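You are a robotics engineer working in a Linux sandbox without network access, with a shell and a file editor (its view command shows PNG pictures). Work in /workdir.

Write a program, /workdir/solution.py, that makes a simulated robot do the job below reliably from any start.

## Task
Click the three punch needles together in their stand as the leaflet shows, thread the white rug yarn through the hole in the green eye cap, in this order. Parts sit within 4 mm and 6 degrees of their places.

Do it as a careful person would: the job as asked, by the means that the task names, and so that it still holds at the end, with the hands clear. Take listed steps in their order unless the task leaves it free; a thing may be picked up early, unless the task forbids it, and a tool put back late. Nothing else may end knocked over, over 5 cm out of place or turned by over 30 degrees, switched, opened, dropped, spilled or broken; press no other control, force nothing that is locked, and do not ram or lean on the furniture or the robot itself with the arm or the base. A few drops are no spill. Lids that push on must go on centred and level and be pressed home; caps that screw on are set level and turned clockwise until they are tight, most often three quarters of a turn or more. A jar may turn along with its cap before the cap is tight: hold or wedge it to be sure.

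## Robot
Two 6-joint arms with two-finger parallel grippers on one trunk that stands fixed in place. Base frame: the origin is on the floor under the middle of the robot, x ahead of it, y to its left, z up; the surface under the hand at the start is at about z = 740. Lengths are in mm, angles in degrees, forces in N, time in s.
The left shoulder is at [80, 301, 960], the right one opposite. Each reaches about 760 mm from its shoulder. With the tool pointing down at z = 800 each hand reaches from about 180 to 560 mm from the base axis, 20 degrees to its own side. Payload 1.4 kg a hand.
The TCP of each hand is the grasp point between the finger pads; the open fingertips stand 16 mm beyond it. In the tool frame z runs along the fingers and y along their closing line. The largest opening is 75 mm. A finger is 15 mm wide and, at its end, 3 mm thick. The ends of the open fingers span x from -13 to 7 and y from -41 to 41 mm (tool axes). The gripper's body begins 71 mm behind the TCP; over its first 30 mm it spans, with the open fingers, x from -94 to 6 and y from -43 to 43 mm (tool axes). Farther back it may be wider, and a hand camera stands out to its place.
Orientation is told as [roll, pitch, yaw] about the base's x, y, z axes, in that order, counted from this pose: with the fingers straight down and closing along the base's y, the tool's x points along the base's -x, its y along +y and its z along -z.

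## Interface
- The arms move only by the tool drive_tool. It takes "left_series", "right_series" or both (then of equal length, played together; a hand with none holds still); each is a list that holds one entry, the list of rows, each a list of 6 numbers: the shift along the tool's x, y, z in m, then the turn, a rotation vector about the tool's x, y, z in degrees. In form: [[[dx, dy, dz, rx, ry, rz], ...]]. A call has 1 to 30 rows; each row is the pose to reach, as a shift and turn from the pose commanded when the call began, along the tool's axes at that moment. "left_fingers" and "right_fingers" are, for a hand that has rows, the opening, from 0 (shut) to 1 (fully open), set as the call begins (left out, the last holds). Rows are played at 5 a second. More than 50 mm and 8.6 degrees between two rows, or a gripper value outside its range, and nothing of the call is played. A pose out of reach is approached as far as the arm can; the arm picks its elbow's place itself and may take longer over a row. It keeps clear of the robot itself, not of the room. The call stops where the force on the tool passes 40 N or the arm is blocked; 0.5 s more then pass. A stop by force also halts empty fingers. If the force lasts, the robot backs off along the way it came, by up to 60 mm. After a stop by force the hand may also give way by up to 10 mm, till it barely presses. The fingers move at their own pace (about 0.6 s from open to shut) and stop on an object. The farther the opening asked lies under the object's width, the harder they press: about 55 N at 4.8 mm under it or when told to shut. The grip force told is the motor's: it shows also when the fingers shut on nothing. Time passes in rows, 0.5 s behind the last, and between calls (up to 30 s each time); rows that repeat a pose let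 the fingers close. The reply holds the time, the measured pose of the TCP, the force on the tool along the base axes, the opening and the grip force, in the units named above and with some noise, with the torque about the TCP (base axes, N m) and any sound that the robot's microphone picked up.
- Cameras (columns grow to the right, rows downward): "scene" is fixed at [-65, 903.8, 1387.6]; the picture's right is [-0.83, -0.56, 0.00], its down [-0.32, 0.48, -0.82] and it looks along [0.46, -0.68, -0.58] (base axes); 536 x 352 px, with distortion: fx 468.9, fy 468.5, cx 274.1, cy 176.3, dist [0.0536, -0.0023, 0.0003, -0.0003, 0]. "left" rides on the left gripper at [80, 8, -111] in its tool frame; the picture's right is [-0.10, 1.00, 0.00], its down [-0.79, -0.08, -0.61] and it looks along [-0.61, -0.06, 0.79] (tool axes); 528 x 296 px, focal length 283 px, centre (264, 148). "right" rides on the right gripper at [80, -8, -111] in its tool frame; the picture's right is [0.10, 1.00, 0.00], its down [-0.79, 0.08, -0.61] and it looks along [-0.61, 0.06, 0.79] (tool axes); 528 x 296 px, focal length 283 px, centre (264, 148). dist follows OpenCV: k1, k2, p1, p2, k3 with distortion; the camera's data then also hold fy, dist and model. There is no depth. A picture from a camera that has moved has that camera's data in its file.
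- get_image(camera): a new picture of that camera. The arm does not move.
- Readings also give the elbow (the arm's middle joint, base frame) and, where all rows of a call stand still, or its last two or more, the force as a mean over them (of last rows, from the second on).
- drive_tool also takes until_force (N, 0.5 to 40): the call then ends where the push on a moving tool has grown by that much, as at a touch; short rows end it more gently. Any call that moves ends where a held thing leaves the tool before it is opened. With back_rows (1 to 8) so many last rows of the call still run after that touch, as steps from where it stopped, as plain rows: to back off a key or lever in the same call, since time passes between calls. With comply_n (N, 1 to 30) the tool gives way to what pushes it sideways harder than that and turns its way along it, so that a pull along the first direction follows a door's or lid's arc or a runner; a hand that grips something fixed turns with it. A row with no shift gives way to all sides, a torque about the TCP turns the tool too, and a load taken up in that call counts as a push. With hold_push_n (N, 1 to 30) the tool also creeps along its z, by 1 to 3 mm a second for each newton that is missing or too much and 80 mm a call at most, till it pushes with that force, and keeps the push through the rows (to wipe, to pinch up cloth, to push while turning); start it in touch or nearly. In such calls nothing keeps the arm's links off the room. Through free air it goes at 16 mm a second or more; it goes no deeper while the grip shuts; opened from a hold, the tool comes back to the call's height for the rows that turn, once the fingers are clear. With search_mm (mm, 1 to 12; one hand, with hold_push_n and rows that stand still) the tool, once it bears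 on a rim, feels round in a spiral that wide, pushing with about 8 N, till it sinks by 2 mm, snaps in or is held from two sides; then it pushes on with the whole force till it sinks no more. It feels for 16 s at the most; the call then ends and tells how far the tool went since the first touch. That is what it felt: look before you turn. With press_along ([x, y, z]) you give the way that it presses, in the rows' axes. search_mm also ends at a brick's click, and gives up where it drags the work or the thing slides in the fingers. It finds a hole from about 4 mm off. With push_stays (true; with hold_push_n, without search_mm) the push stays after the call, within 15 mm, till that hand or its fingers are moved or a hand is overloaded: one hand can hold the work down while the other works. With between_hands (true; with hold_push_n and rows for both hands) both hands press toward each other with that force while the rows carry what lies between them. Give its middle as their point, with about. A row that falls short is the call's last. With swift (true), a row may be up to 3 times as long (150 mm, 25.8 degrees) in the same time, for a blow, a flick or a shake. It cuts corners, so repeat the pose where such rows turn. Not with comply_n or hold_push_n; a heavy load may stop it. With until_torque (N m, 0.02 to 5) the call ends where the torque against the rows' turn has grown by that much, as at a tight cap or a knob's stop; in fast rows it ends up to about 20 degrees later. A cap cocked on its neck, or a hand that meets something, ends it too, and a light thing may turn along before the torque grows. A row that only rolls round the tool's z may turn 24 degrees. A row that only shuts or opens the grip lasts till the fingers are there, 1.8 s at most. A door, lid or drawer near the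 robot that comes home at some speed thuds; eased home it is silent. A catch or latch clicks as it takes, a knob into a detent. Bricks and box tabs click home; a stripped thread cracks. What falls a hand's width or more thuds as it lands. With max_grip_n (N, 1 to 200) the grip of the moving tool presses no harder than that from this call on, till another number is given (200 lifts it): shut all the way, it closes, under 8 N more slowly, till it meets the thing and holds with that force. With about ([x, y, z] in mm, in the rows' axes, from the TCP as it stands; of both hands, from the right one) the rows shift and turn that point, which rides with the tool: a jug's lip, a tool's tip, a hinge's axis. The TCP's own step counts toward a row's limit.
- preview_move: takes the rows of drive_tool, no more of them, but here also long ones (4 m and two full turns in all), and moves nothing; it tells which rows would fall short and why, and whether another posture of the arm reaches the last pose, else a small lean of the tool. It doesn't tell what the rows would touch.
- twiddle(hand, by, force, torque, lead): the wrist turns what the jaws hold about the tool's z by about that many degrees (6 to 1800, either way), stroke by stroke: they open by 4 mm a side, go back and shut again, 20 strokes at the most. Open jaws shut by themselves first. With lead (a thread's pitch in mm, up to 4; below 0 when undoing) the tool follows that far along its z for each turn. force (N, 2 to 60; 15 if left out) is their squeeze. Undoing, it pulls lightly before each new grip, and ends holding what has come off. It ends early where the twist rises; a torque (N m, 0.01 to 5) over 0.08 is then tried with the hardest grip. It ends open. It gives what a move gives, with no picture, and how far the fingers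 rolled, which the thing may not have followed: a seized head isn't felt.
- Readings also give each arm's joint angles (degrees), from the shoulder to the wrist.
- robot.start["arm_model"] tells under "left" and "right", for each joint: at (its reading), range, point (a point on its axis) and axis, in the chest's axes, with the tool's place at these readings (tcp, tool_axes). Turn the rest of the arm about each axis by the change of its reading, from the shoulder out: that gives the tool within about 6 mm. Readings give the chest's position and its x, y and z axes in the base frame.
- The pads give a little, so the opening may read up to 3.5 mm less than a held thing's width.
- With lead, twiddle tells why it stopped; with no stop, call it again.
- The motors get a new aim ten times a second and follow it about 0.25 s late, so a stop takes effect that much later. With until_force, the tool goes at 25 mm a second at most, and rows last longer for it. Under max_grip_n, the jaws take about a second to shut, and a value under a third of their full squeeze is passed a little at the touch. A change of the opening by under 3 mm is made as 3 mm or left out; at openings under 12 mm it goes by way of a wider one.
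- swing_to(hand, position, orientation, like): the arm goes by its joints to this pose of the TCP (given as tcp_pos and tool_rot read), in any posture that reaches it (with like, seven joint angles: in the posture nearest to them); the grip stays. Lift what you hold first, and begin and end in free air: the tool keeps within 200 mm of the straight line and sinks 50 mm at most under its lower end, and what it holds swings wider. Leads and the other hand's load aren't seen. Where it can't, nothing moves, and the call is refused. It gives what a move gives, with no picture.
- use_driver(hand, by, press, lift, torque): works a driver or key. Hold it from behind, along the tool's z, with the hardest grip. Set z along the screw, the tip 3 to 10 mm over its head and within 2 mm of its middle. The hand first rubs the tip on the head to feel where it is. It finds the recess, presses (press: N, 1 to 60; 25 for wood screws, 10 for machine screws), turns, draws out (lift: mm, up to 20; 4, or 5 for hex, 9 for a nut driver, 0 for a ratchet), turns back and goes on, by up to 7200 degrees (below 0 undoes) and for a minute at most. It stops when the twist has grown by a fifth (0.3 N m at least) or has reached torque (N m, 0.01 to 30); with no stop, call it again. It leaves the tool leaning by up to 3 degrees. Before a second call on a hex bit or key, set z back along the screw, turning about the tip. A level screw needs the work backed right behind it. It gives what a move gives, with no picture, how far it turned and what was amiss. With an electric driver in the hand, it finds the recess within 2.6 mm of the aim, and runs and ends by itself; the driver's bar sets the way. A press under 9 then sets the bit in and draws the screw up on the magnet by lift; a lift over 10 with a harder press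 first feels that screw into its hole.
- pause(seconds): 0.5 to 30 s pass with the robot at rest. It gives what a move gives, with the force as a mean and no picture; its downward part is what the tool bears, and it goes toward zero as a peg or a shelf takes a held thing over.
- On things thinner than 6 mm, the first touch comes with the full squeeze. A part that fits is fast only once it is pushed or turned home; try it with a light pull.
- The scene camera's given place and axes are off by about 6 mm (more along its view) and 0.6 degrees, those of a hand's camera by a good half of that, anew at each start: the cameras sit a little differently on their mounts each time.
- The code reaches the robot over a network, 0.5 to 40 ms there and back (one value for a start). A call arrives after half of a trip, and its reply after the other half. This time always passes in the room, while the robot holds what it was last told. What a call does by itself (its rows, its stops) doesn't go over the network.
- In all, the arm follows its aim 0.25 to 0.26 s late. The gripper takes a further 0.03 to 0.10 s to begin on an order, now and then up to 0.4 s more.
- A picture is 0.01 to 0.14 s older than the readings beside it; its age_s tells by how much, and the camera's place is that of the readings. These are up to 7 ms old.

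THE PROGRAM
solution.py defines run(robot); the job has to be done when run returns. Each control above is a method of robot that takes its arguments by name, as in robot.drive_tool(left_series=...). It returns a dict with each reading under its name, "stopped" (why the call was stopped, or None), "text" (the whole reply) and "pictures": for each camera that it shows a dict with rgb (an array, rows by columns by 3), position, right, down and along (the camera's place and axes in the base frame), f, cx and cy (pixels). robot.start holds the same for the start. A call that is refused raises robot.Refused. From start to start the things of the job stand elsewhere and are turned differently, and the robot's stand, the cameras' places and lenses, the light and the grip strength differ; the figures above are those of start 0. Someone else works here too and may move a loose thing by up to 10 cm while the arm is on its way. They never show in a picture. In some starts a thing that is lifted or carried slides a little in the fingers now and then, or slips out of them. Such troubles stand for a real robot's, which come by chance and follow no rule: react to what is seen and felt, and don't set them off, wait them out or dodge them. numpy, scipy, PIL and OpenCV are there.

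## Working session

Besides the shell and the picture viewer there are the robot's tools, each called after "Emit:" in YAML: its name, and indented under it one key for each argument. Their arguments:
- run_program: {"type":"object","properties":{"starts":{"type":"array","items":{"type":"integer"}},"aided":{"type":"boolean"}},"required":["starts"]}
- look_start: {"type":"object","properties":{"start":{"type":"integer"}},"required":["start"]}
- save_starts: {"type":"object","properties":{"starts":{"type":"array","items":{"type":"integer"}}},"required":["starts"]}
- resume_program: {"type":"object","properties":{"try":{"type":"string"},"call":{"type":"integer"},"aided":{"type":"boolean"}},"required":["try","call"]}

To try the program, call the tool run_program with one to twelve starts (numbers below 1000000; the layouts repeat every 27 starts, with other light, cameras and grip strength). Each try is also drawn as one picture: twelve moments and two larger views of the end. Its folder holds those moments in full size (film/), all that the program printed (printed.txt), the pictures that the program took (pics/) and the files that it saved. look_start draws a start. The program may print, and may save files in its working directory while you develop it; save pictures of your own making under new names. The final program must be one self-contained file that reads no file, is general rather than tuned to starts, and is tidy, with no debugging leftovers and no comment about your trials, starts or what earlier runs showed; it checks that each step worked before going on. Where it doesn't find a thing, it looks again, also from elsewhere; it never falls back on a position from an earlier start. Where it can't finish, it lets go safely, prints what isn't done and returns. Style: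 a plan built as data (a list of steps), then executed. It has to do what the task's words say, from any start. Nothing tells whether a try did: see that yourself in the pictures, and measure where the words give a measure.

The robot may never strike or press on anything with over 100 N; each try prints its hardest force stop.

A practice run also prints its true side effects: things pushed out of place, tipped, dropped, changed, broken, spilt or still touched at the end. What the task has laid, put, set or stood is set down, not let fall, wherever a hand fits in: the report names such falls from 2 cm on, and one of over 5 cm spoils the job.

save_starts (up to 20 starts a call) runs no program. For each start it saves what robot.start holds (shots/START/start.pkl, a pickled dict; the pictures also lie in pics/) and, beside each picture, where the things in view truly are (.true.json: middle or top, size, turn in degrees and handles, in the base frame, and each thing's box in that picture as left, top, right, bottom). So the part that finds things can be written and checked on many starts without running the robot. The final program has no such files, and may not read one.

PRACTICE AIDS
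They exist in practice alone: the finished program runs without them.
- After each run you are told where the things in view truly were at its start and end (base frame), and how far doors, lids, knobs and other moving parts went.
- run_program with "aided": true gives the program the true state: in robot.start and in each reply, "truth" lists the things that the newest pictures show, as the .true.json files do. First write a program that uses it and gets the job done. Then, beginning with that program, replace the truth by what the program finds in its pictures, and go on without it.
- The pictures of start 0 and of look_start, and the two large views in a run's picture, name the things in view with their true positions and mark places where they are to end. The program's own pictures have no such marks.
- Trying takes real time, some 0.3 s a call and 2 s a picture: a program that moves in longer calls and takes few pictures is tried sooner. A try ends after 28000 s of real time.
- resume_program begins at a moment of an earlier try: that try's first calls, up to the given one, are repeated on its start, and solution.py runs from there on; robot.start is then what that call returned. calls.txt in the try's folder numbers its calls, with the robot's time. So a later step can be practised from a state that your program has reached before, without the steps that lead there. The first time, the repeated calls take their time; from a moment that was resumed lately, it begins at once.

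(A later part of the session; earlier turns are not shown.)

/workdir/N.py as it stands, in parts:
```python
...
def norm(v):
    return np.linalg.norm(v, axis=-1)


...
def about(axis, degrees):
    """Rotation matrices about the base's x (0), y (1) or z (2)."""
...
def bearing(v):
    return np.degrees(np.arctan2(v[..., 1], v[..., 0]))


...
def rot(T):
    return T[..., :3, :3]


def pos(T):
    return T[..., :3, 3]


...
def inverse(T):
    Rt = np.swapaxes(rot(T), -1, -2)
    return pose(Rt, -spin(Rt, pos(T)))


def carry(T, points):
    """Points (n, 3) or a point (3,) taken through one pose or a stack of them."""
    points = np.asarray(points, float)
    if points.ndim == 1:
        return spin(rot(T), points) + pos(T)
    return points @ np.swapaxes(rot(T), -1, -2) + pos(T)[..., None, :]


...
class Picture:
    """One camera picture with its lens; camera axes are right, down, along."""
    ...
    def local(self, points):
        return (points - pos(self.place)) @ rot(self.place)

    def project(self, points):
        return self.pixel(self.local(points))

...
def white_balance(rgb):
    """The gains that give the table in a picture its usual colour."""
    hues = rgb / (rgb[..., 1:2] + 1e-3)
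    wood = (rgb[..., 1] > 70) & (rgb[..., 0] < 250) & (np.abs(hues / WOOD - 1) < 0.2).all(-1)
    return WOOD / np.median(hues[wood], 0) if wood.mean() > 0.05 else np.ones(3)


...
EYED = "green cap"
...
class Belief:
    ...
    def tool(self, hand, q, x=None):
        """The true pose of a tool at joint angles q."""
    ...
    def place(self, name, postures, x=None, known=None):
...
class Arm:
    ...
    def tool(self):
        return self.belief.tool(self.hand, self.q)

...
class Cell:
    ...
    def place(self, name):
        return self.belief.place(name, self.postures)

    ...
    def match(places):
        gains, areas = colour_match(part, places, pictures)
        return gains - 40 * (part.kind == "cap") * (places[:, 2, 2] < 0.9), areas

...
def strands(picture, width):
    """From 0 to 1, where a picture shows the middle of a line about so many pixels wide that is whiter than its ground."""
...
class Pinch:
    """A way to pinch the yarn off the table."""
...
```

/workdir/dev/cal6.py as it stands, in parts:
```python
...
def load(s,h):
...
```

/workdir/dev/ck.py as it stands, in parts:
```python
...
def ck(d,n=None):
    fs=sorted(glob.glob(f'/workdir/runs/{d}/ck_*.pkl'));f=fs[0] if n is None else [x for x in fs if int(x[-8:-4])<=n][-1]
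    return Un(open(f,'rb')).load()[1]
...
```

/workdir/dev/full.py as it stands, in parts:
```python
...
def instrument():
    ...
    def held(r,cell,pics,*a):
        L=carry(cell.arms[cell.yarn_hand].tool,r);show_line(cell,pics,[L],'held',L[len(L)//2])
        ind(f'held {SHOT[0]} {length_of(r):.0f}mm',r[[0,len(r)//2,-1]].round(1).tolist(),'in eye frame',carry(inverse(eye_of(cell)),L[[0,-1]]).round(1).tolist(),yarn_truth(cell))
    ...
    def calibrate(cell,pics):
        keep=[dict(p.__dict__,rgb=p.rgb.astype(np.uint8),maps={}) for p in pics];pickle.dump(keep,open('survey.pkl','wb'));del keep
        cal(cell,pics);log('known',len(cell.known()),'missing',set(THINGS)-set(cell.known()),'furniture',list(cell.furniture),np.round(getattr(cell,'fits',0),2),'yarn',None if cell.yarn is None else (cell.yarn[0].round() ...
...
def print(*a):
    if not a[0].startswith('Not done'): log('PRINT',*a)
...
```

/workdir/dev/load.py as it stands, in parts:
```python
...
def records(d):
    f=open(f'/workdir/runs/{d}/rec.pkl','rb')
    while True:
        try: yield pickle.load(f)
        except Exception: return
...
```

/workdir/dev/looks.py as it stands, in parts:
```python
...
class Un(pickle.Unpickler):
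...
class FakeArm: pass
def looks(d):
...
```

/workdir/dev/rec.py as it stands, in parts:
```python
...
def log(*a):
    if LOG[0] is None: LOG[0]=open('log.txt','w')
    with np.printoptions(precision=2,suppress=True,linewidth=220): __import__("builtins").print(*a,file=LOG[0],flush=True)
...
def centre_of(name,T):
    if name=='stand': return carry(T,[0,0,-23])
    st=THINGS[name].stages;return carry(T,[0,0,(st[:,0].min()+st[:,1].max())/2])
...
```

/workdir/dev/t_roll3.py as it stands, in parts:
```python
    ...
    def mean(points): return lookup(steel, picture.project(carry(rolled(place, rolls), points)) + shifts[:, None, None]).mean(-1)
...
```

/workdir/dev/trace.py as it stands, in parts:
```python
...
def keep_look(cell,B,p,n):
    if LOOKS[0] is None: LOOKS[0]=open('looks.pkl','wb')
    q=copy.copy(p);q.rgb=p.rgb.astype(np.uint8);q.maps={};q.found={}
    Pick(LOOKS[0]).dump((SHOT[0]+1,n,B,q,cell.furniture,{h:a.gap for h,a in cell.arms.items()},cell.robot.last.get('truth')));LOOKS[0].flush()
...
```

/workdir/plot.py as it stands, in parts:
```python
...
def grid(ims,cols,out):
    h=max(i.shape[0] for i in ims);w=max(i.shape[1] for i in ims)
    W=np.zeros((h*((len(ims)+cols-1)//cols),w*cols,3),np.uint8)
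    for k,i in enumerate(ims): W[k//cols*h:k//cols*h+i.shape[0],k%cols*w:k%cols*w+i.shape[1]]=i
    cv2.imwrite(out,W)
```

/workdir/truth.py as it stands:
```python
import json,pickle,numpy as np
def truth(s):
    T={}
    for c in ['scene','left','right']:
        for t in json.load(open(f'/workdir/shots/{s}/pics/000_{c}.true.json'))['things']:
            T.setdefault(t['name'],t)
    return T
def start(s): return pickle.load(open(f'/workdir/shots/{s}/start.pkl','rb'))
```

View /workdir/v/m.png

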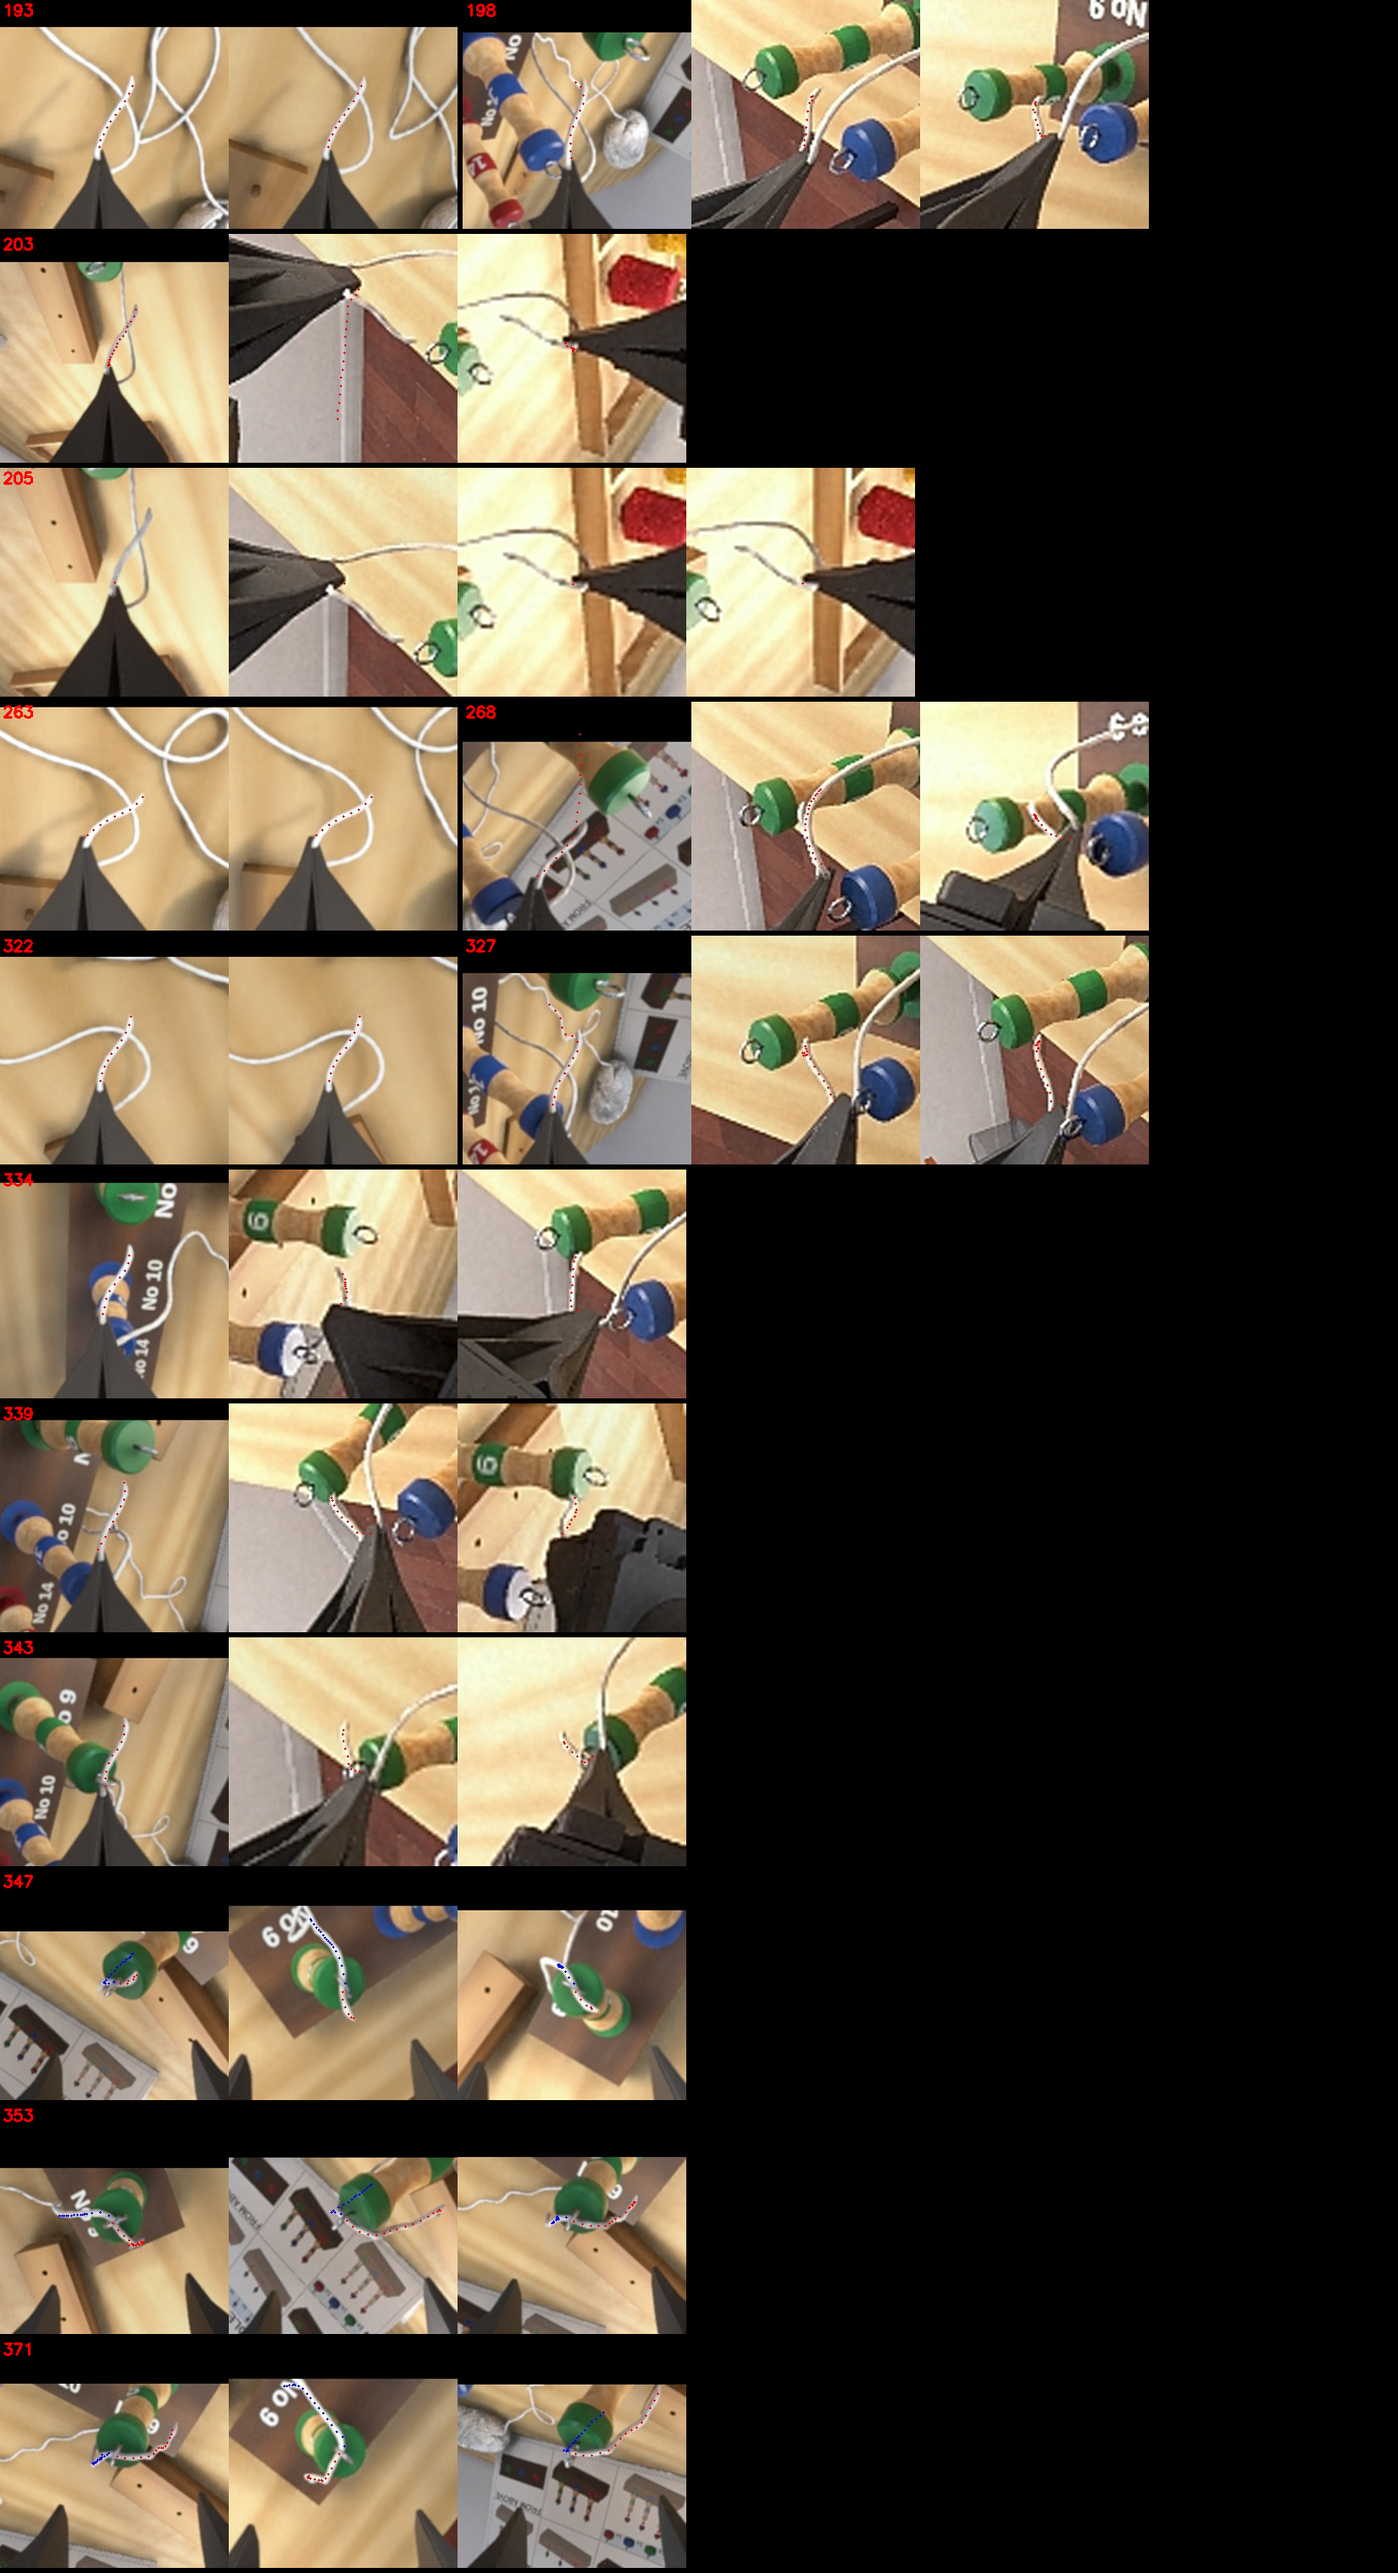

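```bash
cd /workdir; grep -A4 "find_yarn" runs/037_start26/log.txt | cut -c1-80 | grep -v "^--" | head -60; python3 - <<'EOF'
import cv2,glob,numpy as np
ks=[1,6,7,17,18,40,41,135,136,206,207,271]
ims=[]
for k in ks:
    f=glob.glob(f'/workdir/runs/037_start26/o{k:03d}_*.jpg')
    if f:
        im=cv2.resize(cv2.imread(f[0]),(528,296),interpolation=cv2.INTER_AREA);cv2.putText(im,str(k),(3,18),0,.6,(0,0,255),2);ims.append(im)
import plot;plot.grid(ims,3,'v/m.png')
EOF
```

```text
  >find_yarn [call 693]
    fingers r 75.0 -> 74.6 f [-4.2 -1.8  1. ]
    look 1 r found 0 missed [] 
   yarn end [528. -59. 742.] dir -118 len 711
   pinch left 38.0 1 [-2.  5. 18.] 0.43
  >find_yarn [call 730]
    fingers r 75.0 -> 74.6 f [-1.8 -3.4  0.4]
    look 6 r found 0 missed [] 
    fingers l 0 -> 0.0 f [0.  0.5 0.4]
    fingers r 0 -> 0.0 f [ 0.4 -0.2  0.3]
  >find_yarn [call 777]
    fingers l 75.0 -> 74.9 f [ 0.5 -1.   0.7]
    look 17 l found 0 missed [] 
    fingers l 0 -> 0.0 f [ 1.7 -1.5  0.8]
    fingers r 0 -> 0.0 f [ 1.8 -0.2  1.6]
  >find_yarn [call 855]
    fingers l 75.0 -> 74.9 f [-4.  -0.1  0.9]
    look 40 l found 0 missed [] 
    fingers l 0 -> 0.0 f [-4.3  0.   0.8]
    fingers r 0 -> 0.0 f [ 0.7 -0.9 -0.4]
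  >find_yarn [call 1028]
    fingers l 75.0 -> 74.9 f [-4.9 -0.3  0.7]
    look 107 l found 0 missed [] 
    fingers l 0 -> 0.0 f [-5.7 -0.3  1. ]
    fingers r 0 -> 0.0 f [ 1.7 -2.7  1.8]
  >find_yarn [call 1112]
    fingers l 75.0 -> 74.9 f [-2.7  0.5  1. ]
    look 135 l found 0 missed [] 
    fingers l 75.0 -> 74.9 f [ 4.8 -0.3 -2.1]
    look 136 l found 0 missed [] 
  >find_yarn [call 1124]
    fingers l 75.0 -> 74.6 f [-2.8  0.2  0.6]
    look 138 l found 0 missed [] 
    fingers l 75.0 -> 74.6 f [-4.7 -1.2  0.7]
    look 139 l found 0 missed [] 
  >find_yarn [call 1311]
    fingers l 75.0 -> 74.9 f [-4.5  0.1  0.8]
    look 206 l found 0 missed [] 
    fingers l 75.0 -> 74.9 f [-0.3  0.7  1. ]
    look 207 l found 0 missed [] 
  >find_yarn [call 1494]
    fingers l 75.0 -> 74.6 f [-6.   0.5  0.5]
    look 271 l found 1 missed [] 
    fingers l 0 -> 0.0 f [-3.9  0.8  0.7]
    fingers r 0 -> 0.0 f [ 0.6 -0.7 -0.2]
```

View /workdir/v/m.png

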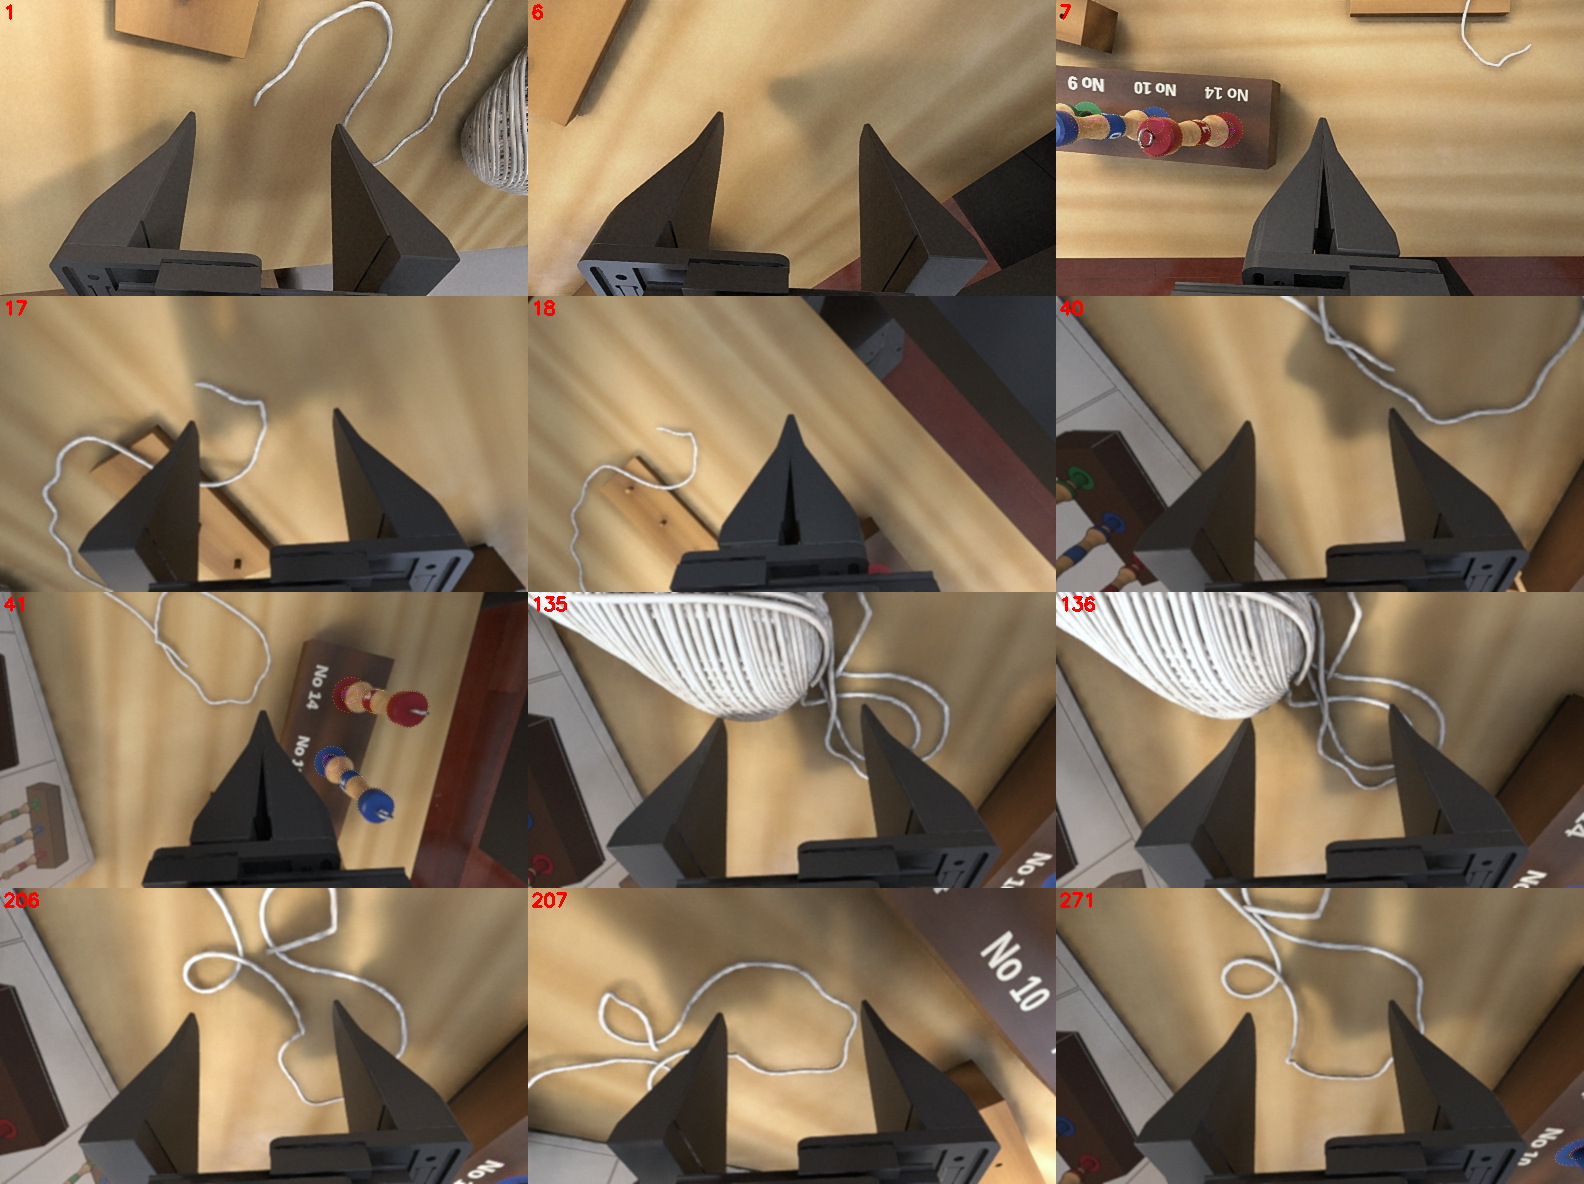

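```bash
cd /workdir; grep "^ *pinch\|^ *feed \|yarn end\|>lay_yarn" runs/037_start26/log.txt | cut -c1-90 | head -32; python3 - <<'EOF'
import sys;sys.path.insert(0,'dev')
from ck import *
c=ck('035_start26',693);print({k:(pos(v[0].place).round(),round(bearing(rot(v[0].place)[:,0]))) for k,v in c.furniture.items()},c.span)
EOF
```

```text
   feed left 0.63 ('out', 7)
   feed right 0 None
   yarn end [528. -59. 742.] dir -118 len 711
   pinch left 38.0 1 [-2.  5. 18.] 0.43
   pinch left 38.0 -1 [ 27.   1. -15.] 0.25
   pinch left 70 1 [  3. -22.  16.] 0.17
   pinch left 70 -1 [ -6.  23. -16.] 0.0
   pinch right 38.0 1 [-21. -12.  14.] 0.31
   pinch right 38.0 -1 [-28.   8. -10.] 0.47
   pinch right 70 1 [-10. -32.   6.] 0.2
   pinch right 110 1 [ 25.   9. -15.] 0.04
   pinch right 160 1 [-16.   9. -17.] 0.39
   pinch right 160 -1 [ -0. -25.  14.] 0.22
   pinch right 220 1 [ 34. -31. -13.] 0.16
  >lay_yarn [call 725]
     feed left 0.61 ('out', 6)
     feed right 0 None
   yarn end [423. -54. 742.] dir -60 len 565
   pinch left 38.0 1 [-0.  0.  0.] 1.0
   pinch right 38.0 1 [-0. -0. -0.] 1.0
  >lay_yarn [call 773]
     feed left 0.61 ('out', 3)
     feed right 0 None
   yarn end [414. -32. 742.] dir -55 len 500
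   pinch left 38.0 1 [ 2. -0.  0.] 1.0
   pinch right 38.0 1 [0. 0. 0.] 1.0
   feed left 0.4 ('out', 3)
   feed left 0.27 ('out', 32)
  >lay_yarn [call 846]
     feed left 0.6 ('out', 7)
     feed right 0 None
   feed left 0.53 ('out', 5)
{'leaflet': (array([779., 325., 864.]), 12), 'skein': (array([724., -20., 775.]), 84), 'point block': (array([490., 482., 760.]), 73), 'handle rest': (array([487.,  51., 745.]), 86), 'beyond': (array([650., 828., 740.]), 0)} (array([261.24, -20.14, 745.  ]), array([620. , 551.7, 620. ]))
```

View /workdir/runs/037_start26/film.png

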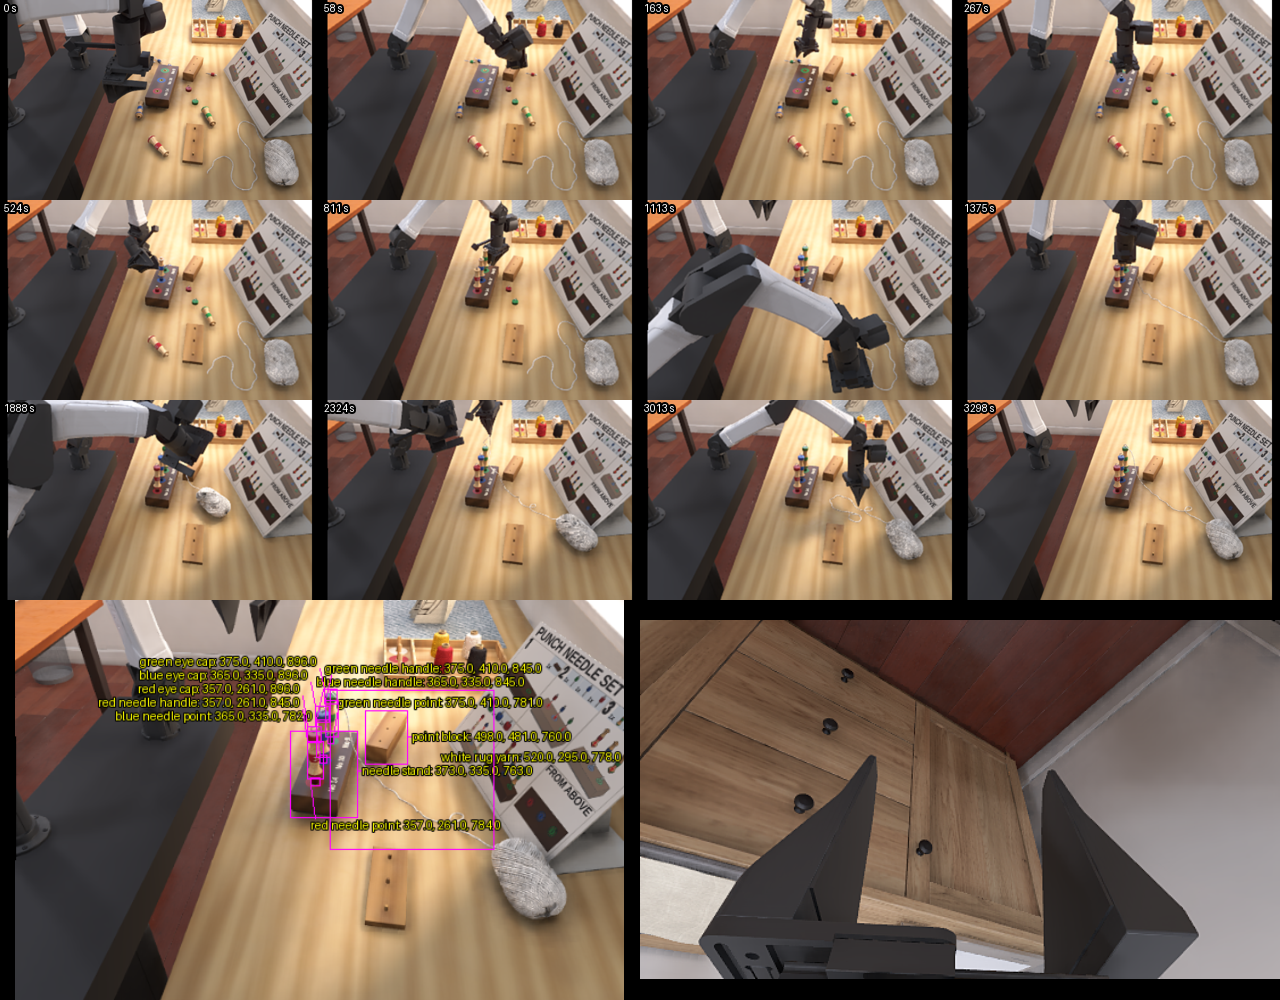

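```bash
cd /workdir; export OMP_NUM_THREADS=1 OPENBLAS_NUM_THREADS=1; sed -i 's/q.rgb=p.rgb.astype(np.uint8)/q.rgb=p.rgb.astype(np.float16)/' dev/trace.py; sed -i 's/rgb=p.rgb.astype(np.uint8),maps/rgb=p.rgb.astype(np.float16),maps/' dev/full.py; sed -n 1,99p src/p3*; cat dev/t_trace.py | head -50; ls -la v/*.pkl
```

```text
# ---------------------------------------------------------------- pictures and outlines

COLOURS = ("red", "blue", "green")
TINT_MIX = {"red": (1, -1.75, 0.75), "green": (-0.7, 1, -0.3), "blue": (-0.74, -0.26, 1),
            "grey": (-1, 0, 1), "black": (-1, -0.3, 0.5)}
TINT_LEVEL = {"red": 0.30, "green": 0.16, "blue": 0.22}
WOOD = np.array([1.19, 1, 0.74])
GLOSS = 160  # what is brighter than this owes it to white gloss
EDGE_NOISE, EDGE_SHIFT, EDGE_SWELL = 0.45, 0.12, 0.35


def tint(rgb, colour):
    """How far a pixel departs from wood toward a colour; linear in the pixel."""
    return rgb @ np.array(TINT_MIX[colour], np.float32)


def lookup(image, pixels):
    """Values of an image at fractional pixels."""
    flat = np.asarray(pixels, np.float32).reshape(-1, 2)
    padded = np.zeros((-(-len(flat) // 256) * 256, 2), np.float32)
    padded[:len(flat)] = flat
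    values = cv2.remap(image, padded.reshape(-1, 256, 2), None, cv2.INTER_LINEAR, borderMode=cv2.BORDER_REPLICATE)
    return values.reshape((len(padded),) + image.shape[2:])[:len(flat)].reshape(np.shape(pixels)[:-1] + image.shape[2:])


class Picture:
    """One camera picture with its lens; camera axes are right, down, along."""

    def __init__(self, data, camera):
        self.camera = camera
        self.rgb = np.asarray(data["rgb"], np.float32)
        self.f = np.array([data["f"], data.get("fy", data["f"])], float)
        self.centre = np.array([data["cx"], data["cy"]], float) - 0.5
        if "dist" in data:
            K = np.array([[self.f[0], 0, self.centre[0]], [0, self.f[1], self.centre[1]], [0, 0, 1]])
            self.rgb = cv2.undistort(self.rgb, K, np.array(data["dist"], float))
        u, _, vt = np.linalg.svd(np.column_stack([data["right"], data["down"], data["along"]]))
        self.told = pose(u @ vt, data["position"])
        self.place = self.told
        self.size = np.array(self.rgb.shape[1::-1])
        self.postures, self.gap, self.screens, self.maps = {}, 0.0, [], {}
        self.found, self.missed = {}, []

    def pixel(self, points):
        """Pixels of points in the camera's frame."""
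        return points[..., :2] / np.maximum(points[..., 2:], 1.0) * self.f + self.centre

    def local(self, points):
        return (points - pos(self.place)) @ rot(self.place)

    def project(self, points):
        return self.pixel(self.local(points))

    def ray(self, pixels):
        """Unit directions in the base frame."""
        xy = (np.asarray(pixels, float) - self.centre) / self.f
        return unit(np.concatenate([xy, np.ones_like(xy[..., :1])], -1)) @ rot(self.place).T

    def on_level(self, pixels, height):
        d, eye = self.ray(pixels), pos(self.place)
        return eye + d * ((height - eye[2]) / np.minimum(d[..., 2], -1e-3))[..., None]

    def shows(self, points, margin=2.0):
        """Which points are in the picture and not behind the camera's own gripper."""
        points = self.local(points)
        uv = self.pixel(points)
        seen = (points[..., 2] > 20) & (uv > margin).all(-1) & (uv < self.size - 1 - margin).all(-1)
        for planes in self.screens:
            seen &= ~behind(planes, points)
        return seen

    def likeness(self, colour):
        """For each pixel, from 0 to 1, how much it looks like a colour."""
        if colour not in self.maps:
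            rgb = cv2.GaussianBlur(self.rgb, (0, 0), 0.6)
            bright = np.minimum(rgb.max(-1), GLOSS if colour in COLOURS else 255) + 25
            share = tint(rgb, colour) / bright
            if colour == "grey":
                around = cv2.medianBlur(np.clip(-255 * share, 25, 255).astype(np.uint8), 21) / np.float32(255)
                value = 1.25 * (1 - (rgb.max(-1) - rgb.min(-1)) / bright / around)
            elif colour == "black":
                value = (150 - bright) / 50
            else:
                if colour == "red":
                    share = np.minimum(share, 1.5 * (rgb[..., 0] - rgb[..., 2]) / bright)
                value = share / TINT_LEVEL[colour] / 2
            self.maps[colour] = np.clip(value, 0, 1).astype(np.float32)
        return self.maps[colour]

    def sample(self, colour, points):
        return lookup(self.likeness(colour), self.project(points))

    def blobs(self, colour):
        """Centre and area of each patch of a colour."""
        mask = cv2.morphologyEx((self.likeness(colour) > 0.5).astype(np.uint8), cv2.MORPH_CLOSE, np.ones((3, 3)))
        count, _, stats, centres = cv2.connectedComponentsWithStats(mask)
        return [(centres[i], stats[i, 4]) for i in range(1, count) if stats[i, 4] >= 8]


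from ck import *
import sys,re
def events(d):
    L=open(f'/workdir/runs/{d}/log.txt').read().split('\n');out=[];way=None
    for k,l in enumerate(L):
        if m:=re.match(r" *feed \w+ [\d.]+ \('(\w+)'",l): way=m[1]
        if '>beyond_eye' in l:
            ns=[int(m[1]) for x in L[k+1:k+4] if (m:=re.match(r' *look (\d+)',x))][:2]
            old=[x.strip() for x in L[k+1:k+6] if 'beyond ' in x][:1]
            if len(ns)==2: out.append((ns,way,old))
    return out
ims=[]
for s in sys.argv[1:]:
    d=f'035_start{s}';E=events(d)[:int(os.environ.get('MAX',4))];got={}
    for k,n,cell,p,T in looks(d):
        p.place=p.after;got[k]=p;got.pop(k-3,None)
        for ns,w,old in E:
            if k==ns[1]:
                way=rot(cell.place('stand'))[:,0]*(1 if w=='out' else -1);pics=[got[i] for i in ns]
                t=time.time();r=through_eye(cell,pics,way);t=time.time()-t
                tip=np.array(T['white rug yarn']['corners'][2]) if 'white rug yarn' in T else None
                g=centre_of('green cap',cell.place(EYED))-T['green eye cap']['centre'] if 'green eye cap' in T else 0
                print(s,ns,w,old,'->',None if r is None else (round(length_of(r[0])),round(length_of(r[1]))),'tip err',None if r is None or tip is None else (r[0][-1]-g-tip).round(1),'true tip dist',None if tip is None else norm(tip+g-pos(eye_of(cell))).round(),f'{t:.1f}s')
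                for q in pics:
                    im=crop(q,pos(eye_of(cell)),60,2).copy();u=np.round(q.project(pos(eye_of(cell))))
                    for line,c in zip(r or [],((0,0,255),(255,0,0))):
                        for v in q.project(line): cv2.circle(im,tuple(int(x) for x in np.round((v-u+60.5)*2-.5)),1,c,-1)
                    cv2.putText(im,f'{s} {ns[0]}',(3,16),0,.6,(0,255,0),2);ims.append(im)
while len(ims)%8: ims.append(0*ims[0])
cv2.imwrite('/workdir/v/m.png',np.vstack([np.hstack(ims[i:i+8]) for i in range(0,len(ims),8)]))
-rw-r--r-- 1 agent agent 299791943 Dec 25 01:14 v/confirms.pkl
-rw-r--r-- 1 agent agent  38243634 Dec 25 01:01 v/rolls.pkl
-rw-r--r-- 1 agent agent    232931 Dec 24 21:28 v/tc_031_start0.pkl
-rw-r--r-- 1 agent agent    223422 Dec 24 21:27 v/tc_031_start18.pkl
-rw-r--r-- 1 agent agent    144816 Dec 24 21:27 v/tc_032_start18.pkl
```

```bash
cd /workdir; export OMP_NUM_THREADS=1 OPENBLAS_NUM_THREADS=1; grep -v "^ *fingers\|checkpoint" runs/035_start15/log.txt | grep -A32 ">take_yarn" | cut -c1-130 | head -50; grep -v "^ *fingers\|checkpoint" runs/037_start26/log.txt | grep -B8 -A8 "held 37" | cut -c1-100; cat dev/load.py
```

```text
>take_yarn [call 816]
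   feed left 0.98 ('out', 75)
   feed right 0.83 ('out', 83)
  >find_yarn [call 816]
    look 231 r found 0 missed [] green cap: - moved 0.0 err [-0.4  0.1  0. ] tilt 0/0 yaw 89 z 896
   yarn end [ 780. -101.  742.] dir -4 len 703
  >pinch_yarn [call 822]
    look 232 r found 0 missed [] green cap: - moved 0.0 err [-0.4  0.1  0. ] tilt 0/0 yaw 89 z 896
    look 233 r found 0 missed [] green cap: - moved 0.0 err [-0.4  0.1  0. ] tilt 0/0 yaw 89 z 896
     trace 12 12mm [[-0.0, 1.5, -0.7], [6.0, 3.7, -1.5], [11.0, 4.5, -1.5]]
  >lay_yarn [call 855]
     feed left 0.93 ('out', 63)
     feed right 0.83 ('out', 88)
  >find_yarn [call 859]
    look 234 r found 0 missed [] green cap: - moved 0.0 err [-0.4  0.1  0. ] tilt 0/0 yaw 89 z 896
    look 235 r found 0 missed [] green cap: - moved 0.0 err [-0.4  0.1  0. ] tilt 0/0 yaw 89 z 896
    look 236 r found 0 missed [] green cap: - moved 0.0 err [-0.4  0.1  0. ] tilt 0/0 yaw 89 z 896
    look 237 r found 0 missed [] green cap: - moved 0.0 err [-0.4  0.1  0. ] tilt 0/0 yaw 89 z 896
    look 238 r found 0 missed [] green cap: - moved 0.0 err [-0.4  0.1  0. ] tilt 0/0 yaw 89 z 896
    look 239 r found 6 missed ['blue handle'] green cap: 40/40 moved 0.2 err [-0.3  0.  -0.1] tilt 0/0 yaw 89 z 896
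    look 240 r found 0 missed [] green cap: - moved 0.0 err [-0.3  0.  -0.1] tilt 0/0 yaw 89 z 896
    look 241 r found 0 missed [] green cap: - moved 0.0 err [-0.3  0.  -0.1] tilt 0/0 yaw 89 z 896
    look 242 l found 0 missed [] green cap: - moved 0.0 err [-0.3  0.  -0.1] tilt 0/0 yaw 89 z 896
    look 243 r found 0 missed [] green cap: - moved 0.0 err [-0.3  0.  -0.1] tilt 0/0 yaw 89 z 896
   yarn end [ 639. -193.  742.] dir 1 len 457
  >pinch_yarn [call 886]
    look 244 r found 0 missed [] green cap: - moved 0.0 err [-0.3  0.  -0.1] tilt 0/0 yaw 89 z 896
    look 245 r found 0 missed [] green cap: - moved 0.0 err [-0.3  0.  -0.1] tilt 0/0 yaw 89 z 896
     trace 1 0mm [[0.0, 0.0, 0.0], [0.0, 0.0, 0.0], [0.0, 0.0, 0.0]]
  >lay_yarn [call 909]
     feed left 0.94 ('out', 72)
     feed right 0.8 ('out', 85)
  >find_yarn [call 913]
--
>take_yarn [call 1031]
   feed left 0.93 ('out', 57)
   feed right 0.79 ('out', 84)
  >find_yarn [call 1031]
    look 272 r found 0 missed [] green cap: - moved 0.0 err [-0.3  0.  -0.1] tilt 0/0 yaw 89 z 896
    look 273 r found 0 missed [] green cap: - moved 0.0 err [-0.3  0.  -0.1] tilt 0/0 yaw 89 z 896
    look 274 r found 3 missed ['blue handle'] green cap: - moved 0.0 err [-0.3  0.  -0.1] tilt 0/0 yaw 89 z 896
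    look 275 r found 0 missed [] green cap: - moved 0.0 err [-0.3  0.  -0.1] tilt 0/0 yaw 89 z 896
    look 276 r found 1 missed [] green cap: - moved 0.0 err [-0.3  0.  -0.1] tilt 0/0 yaw 89 z 896
    look 277 l found 0 missed [] green cap: - moved 0.0 err [-0.3  0.  -0.1] tilt 0/0 yaw 89 z 896
    look 278 r found 0 missed [] green cap: - moved 0.0 err [-0.3  0.  -0.1] tilt 0/0 yaw 89 z 896
    look 279 r found 0 missed [] green cap: - moved 0.0 err [-0.3  0.  -0.1] tilt 0/0 yaw 89 z 896
    look 280 r found 0 missed [] green cap: - moved 0.0 err [-0.3  0.  -0.1] tilt 0/0 yaw 89 z 896
    look 281 r found 0 missed [] green cap: - moved 0.0 err [-0.3  0.  -0.1] tilt 0/0 yaw 89 z 896
   yarn end [ 652. -129.  742.] dir 33 len 203
  >pinch_yarn [call 1058]
  look 30 r found 6 missed ['red handle'] 
  look 31 r found 6 missed [] 
   held 32 32mm [[6.8, 0.0, 13.0], [14.1, -5.0, 26.0], [22.2, -3.0, 39.1]] in eye frame [[-53.5, -8.
   feed left 0.27 ('out', 32)
  look 33 l found 2 missed [] 
  look 34 l found 2 missed ['green handle'] 
  look 35 r found 6 missed ['green cap'] 
  look 36 r found 5 missed ['green cap'] 
   held 37 0mm [[6.8, -0.0, 14.0], [6.8, -0.0, 14.0], [6.8, -0.0, 14.0]] in eye frame [[-44.3, -7.5,
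  look 38 r found 6 missed ['green cap'] 
   held 39 0mm [[6.8, -0.0, 14.0], [6.8, -0.0, 14.0], [6.8, -0.0, 14.0]] in eye frame [[-44.3, -7.5,
  >lay_yarn [call 846]
     feed left 0.6 ('out', 7)
     feed right 0 None
  TROUBLE the yarn does not go into the eye
PRINT Could not push the yarn into the green eye: the yarn does not go into the eye
>recover [call 851]
import sys;sys.path.insert(0,'/workdir');sys.path.insert(0,'/workdir/dev')
from N import *
import pickle
np.set_printoptions(precision=2,suppress=True,linewidth=220)
def records(d):
    f=open(f'/workdir/runs/{d}/rec.pkl','rb')
    while True:
        try: yield pickle.load(f)
        except Exception: return
import truth as TR,time
class Still:
    def __init__(self,d): self.start=next(records(d))[2]
def load_survey(d):
    cell=Cell(Still(d));pics=[]
    for D in pickle.load(open(f'/workdir/runs/{d}/survey.pkl','rb')):
        p=Picture.__new__(Picture);p.__dict__.update(D);p.rgb=p.rgb.astype(np.float32);pics.append(p)
    return cell,pics
def tname(n): return 'needle stand' if n=='stand' else n.replace(' point',' needle point').replace(' handle',' needle handle').replace(' cap',' eye cap')
def centre_of(name,T):
    if name=='stand': return carry(T,[0,0,-23])
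    st=THINGS[name].stages;return carry(T,[0,0,(st[:,0].min()+st[:,1].max())/2])
def draw(cell,p,names=None,scale=2,edges=True):
    im=cv2.resize(np.clip(p.rgb,0,255).astype(np.uint8),None,fx=scale,fy=scale,interpolation=cv2.INTER_CUBIC)
    for n in names or cell.known():
        T=cell.belief.place(n,p.postures)
        P=np.vstack([d.outline(carry(inverse(T),pos(p.place)))[0] for d in THINGS[n].drums]);P=carry(T,P);P=P[p.shows(P)]
        for u in p.project(P): cv2.circle(im,tuple(int(x) for x in np.round((u+.5)*scale-.5)),0,(255,255,0) if n in p.found else (255,0,255),-1)
    return im[...,::-1]
```

```bash
cd /workdir; export OMP_NUM_THREADS=1 OPENBLAS_NUM_THREADS=1; cat > dev/mk_held.py <<'EOF'
from ck import *
import re,copy
class Pk(pickle.Pickler):
    def persistent_id(self,o):
        if isinstance(o,type) and getattr(N,o.__name__,None) is o and o.__module__=='N': return 'class:'+o.__name__
def unwrap(rgb):
    rgb=rgb.copy()
    for c in range(3):
        o=np.delete(rgb,c,2).min(-1);rgb[...,c]+=256*((rgb[...,c]<40)&(o>135))
    return rgb
def events(d):
    out=[];seen=[];stage=None
    for l in open(f'/workdir/runs/{d}/log.txt'):
        if m:=re.match(r' *>(pinch_yarn|feed_yarn|draw_yarn|lay_yarn|take_over|beyond_eye|hanging_end|check_eye)',l): stage=m[1];seen=[]
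        if m:=re.match(r' *look (\d+) (\w)',l): seen.append((int(m[1]),m[2]))
        if re.match(r' *(held|trace) ',l):
            if stage=='pinch_yarn': out.append(('pinch',[k for k,_ in seen[-2:]],l.strip()))
            elif stage=='feed_yarn':
                own=seen[0][1];i=max(j for j,(k,h) in enumerate(seen) if h==own)
                out.append(('feed',[k for k,_ in seen[i:]],l.strip()))
    return out
if __name__=='__main__':
  cases=[]
  for d in sys.argv[2:]:
    E=events(d);want={k for e in E for k in e[1]};got={}
    if not E: continue
    for k,n,cell,p,T in looks(d):
        if k in want:
            p.place=p.after;p.maps={}
            if d.startswith('037'): p.rgb=unwrap(p.rgb)
            elif d<'037': p.rgb=p.rgb*white_balance(Picture(next(records(d))[2]['pictures'][p.camera],p.camera).rgb).astype(np.float32)
            p.rgb=p.rgb.astype(np.float16);got[k]=p,T
            for kind,ks,l in E:
                if ks[-1]==k:
                    hand=got[ks[0]][0].camera
                    TT={};[TT.update(got[j][1]) for j in ks]
                    tip=None
                    if 'white rug yarn' in TT and 'corners' in TT['white rug yarn']:
                        g=centre_of('green cap',cell.place(EYED))-TT['green eye cap']['centre'] if 'green eye cap' in TT else 0
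                        tip=carry(inverse(cell.arms[hand].tool),np.array(TT['white rug yarn']['corners'][2])+g)
                    cases.append((d,kind,ks,hand,cell.belief,cell.furniture,{h:(a.q,a.gap) for h,a in cell.arms.items()},[got[j][0] for j in ks],tip,l))
                    print(d,kind,ks,hand,None if tip is None else tip.round(),l[:70])
  Pk(open(sys.argv[1],'wb')).dump(cases)
EOF
cd dev; timeout 550 python3 mk_held.py ../v/held.pkl 037_start26 $(cd ../runs; ls -d 035_start* 034_start* 2>/dev/null) 2>&1 | awk '{print $1,$2}' | uniq -c | tr '\n' ';'; ls -la ../v/held.pkl
```

```text
      3 037_start26 pinch;      3 037_start26 feed;      1 037_start26 pinch;      4 037_start26 feed;      1 037_start26 pinch;      3 037_start26 feed;      1 037_start26 pinch;      2 037_start26 feed;      1 037_start26 pinch;      5 037_start26 feed;      2 034_start2 pinch;      2 034_start2 feed;      2 034_start9 pinch;      2 034_start9 feed;      6 035_start15 pinch;      2 035_start15 feed;      1 035_start16 pinch;      2 035_start16 feed;      1 035_start16 pinch;      2 035_start16 feed;      2 035_start16 pinch;      2 035_start16 feed;      1 035_start16 pinch;      2 035_start16 feed;      7 035_start16 pinch;      2 035_start16 feed;      2 035_start16 pinch;      2 035_start16 feed;      1 035_start16 pinch;      1 035_start16 feed;      1 035_start16 pinch;      1 035_start17 pinch;      2 035_start17 feed;      1 035_start17 pinch;      2 035_start17 feed;      1 035_start17 pinch;      2 035_start17 feed;      1 035_start17 pinch;      2 035_start17 feed;      1 035_start20 pinch;      2 035_start20 feed;      4 035_start20 pinch;      2 035_start20 feed;      1 035_start20 pinch;      2 035_start20 feed;      2 035_start20 pinch;      2 035_start20 feed;      1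 035_start20 pinch;      2 035_start20 feed;      1 035_start20 pinch;      2 035_start20 feed;      1 035_start20 pinch;      1 035_start21 pinch;      2 035_start21 feed;      2 035_start21 pinch;      2 035_start21 feed;      1 035_start23 pinch;      2 035_start23 feed;      6 035_start26 pinch;      2 035_start26 feed;      4 035_start26 pinch;      2 035_start26 feed;      1 035_start26 pinch;      2 035_start26 feed;      1 035_start26 pinch;      1 035_start26 feed;      3 035_start26 pinch;      1 035_start8 pinch;      2 035_start8 feed;      6 035_start8 pinch;      2 035_start8 feed;      6 035_start8 pinch;      2 035_start8 feed;      1 035_start8 pinch;-rw-r--r-- 1 agent agent 320742164 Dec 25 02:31 ../v/held.pkl
```

```bash
cd /workdir/dev; export OMP_NUM_THREADS=1 OPENBLAS_NUM_THREADS=1; cat > hlib.py <<'EOF'
from ck import *
def held_cases(path='/workdir/v/held.pkl'):
    out=[]
    for d,kind,ks,hand,B,furn,arms,pics,tip,l in Un(open(path,'rb')).load():
        c=Cell.__new__(Cell);c.belief=B;c.furniture=furn;c.arms={};c.rng=np.random.default_rng(0);c.yarn_hand=hand;c.pinch=Pinch(hand,38,1,np.zeros(3),1)
        for h,(q,gap) in arms.items():
            a=FakeArm();a.q=q;a.gap=gap;a.tool=B.tool(h,q);c.arms[h]=a
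        out.append(dict(d=d,kind=kind,ks=ks,hand=hand,cell=c,pics=pics,tip=tip,log=l))
    return out
import copy
def pics_of(case):
    ps=[copy.copy(p) for p in case['pics']]
    for p in ps: p.rgb=p.rgb.astype(np.float32);p.maps={}
    if case['kind']=='pinch': ps[0].place=ps[1].place
    return ps
def patch_of(p,im,centre,mm=45,size=200):
    u=np.round(np.clip(p.project(centre),0,p.size)).astype(int);h=int(np.clip(mm*p.f[0]/norm(p.local(centre)),25,130))
    if im.ndim==2: im=np.dstack([im*255]*3)
    im=cv2.copyMakeBorder(im.clip(0,255).astype(np.uint8)[...,::-1],300,300,300,300,0)
    out=cv2.resize(im[u[1]+300-h:u[1]+300+h,u[0]+300-h:u[0]+300+h],(size,size),interpolation=cv2.INTER_CUBIC)
    return out,lambda P:np.round(np.clip((p.project(P)-u+h+.5)*size/(2*h)-.5,-999,999)).astype(int)
def sheet(ims,cols,path='/workdir/v/m.png'):
    ims=list(ims)
    while len(ims)%cols: ims.append(0*ims[0])
    cv2.imwrite(path,np.vstack([np.hstack(ims[i:i+cols]) for i in range(0,len(ims),cols)]))
EOF
cat > new_strands.py <<'EOF'
from hlib import *
def strands2(picture, width):
    rgb = picture.rgb
    shades = np.dstack([rgb.mean(-1), 1.3 * (rgb[..., 0] - rgb[..., 2]), 1.3 * (rgb[..., 1] - rgb[..., ::2].mean(-1))])
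    reach = int(1.6 * width + 2)
    grid = np.stack(np.meshgrid(*[np.arange(-reach, reach + 1.0)] * 2), -1)
    best = 0
    for angle in np.arange(0, 180, 22.5):
        along, across = np.moveaxis(grid @ about(2, angle)[:2, :2], -1, 0)
        kernels = [np.exp(-0.5 * ((along / (0.6 * width + 0.5)) ** 2 + ((across - side * (0.75 * width + 1)) / (0.16 * width + 0.25)) ** 2)) for side in (-1, 0, 1)]
        left, middle, right = (cv2.filter2D(shades, -1, kernel / kernel.sum()) for kernel in kernels)
        step, rise = right - left, middle - left
        share = np.clip(np.sum(rise * step, -1) / (np.sum(step**2, -1) + 1), 0, 1)
        best = np.maximum(best, norm(rise - share[..., None] * step))
    soft = cv2.GaussianBlur(rgb, (0, 0), 0.2 * width)
    bright = soft.max(-1)
    pale = np.clip((0.33 - (bright - soft.min(-1)) / (bright + 25)) / 0.14, 0, 1) * np.clip(bright / 40 - 1.7, 0, 1)
    line = best * pale / (0.3 * bright + 90)
    middle = line / (cv2.dilate(line, np.ones((3, 3)), iterations=max(round(width / 3), 1)) + 0.005)
    return np.clip(4.5 * line - 0.12, 0, 1) * middle
if __name__=='__main__':
    C=held_cases();sel=[c for c in C if c['kind']=='feed'];ims=[]
    a,b,st=(int(x) for x in sys.argv[1:4])
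    for c in sel[a:b:st]:
        spot=carry(c['cell'].arms[c['hand']].tool,[25,0,18])
        for p in pics_of(c)[:3]:
            w=3*p.f[0]/norm(p.local(spot));t=time.time();n=strands2(p,w);t=time.time()-t
            ims+=[patch_of(p,x,spot,size=180)[0] for x in (p.rgb,strands(p,w),n)]
            cv2.putText(ims[-3],f"{c['d'][9:]} {c['ks'][0]}",(3,14),0,.5,(0,0,255),1)
    print(t,len(sel));sheet(ims,9)
EOF
timeout 300 python3 new_strands.py 0 17 2
```

```text
0.11939668655395508 75
```

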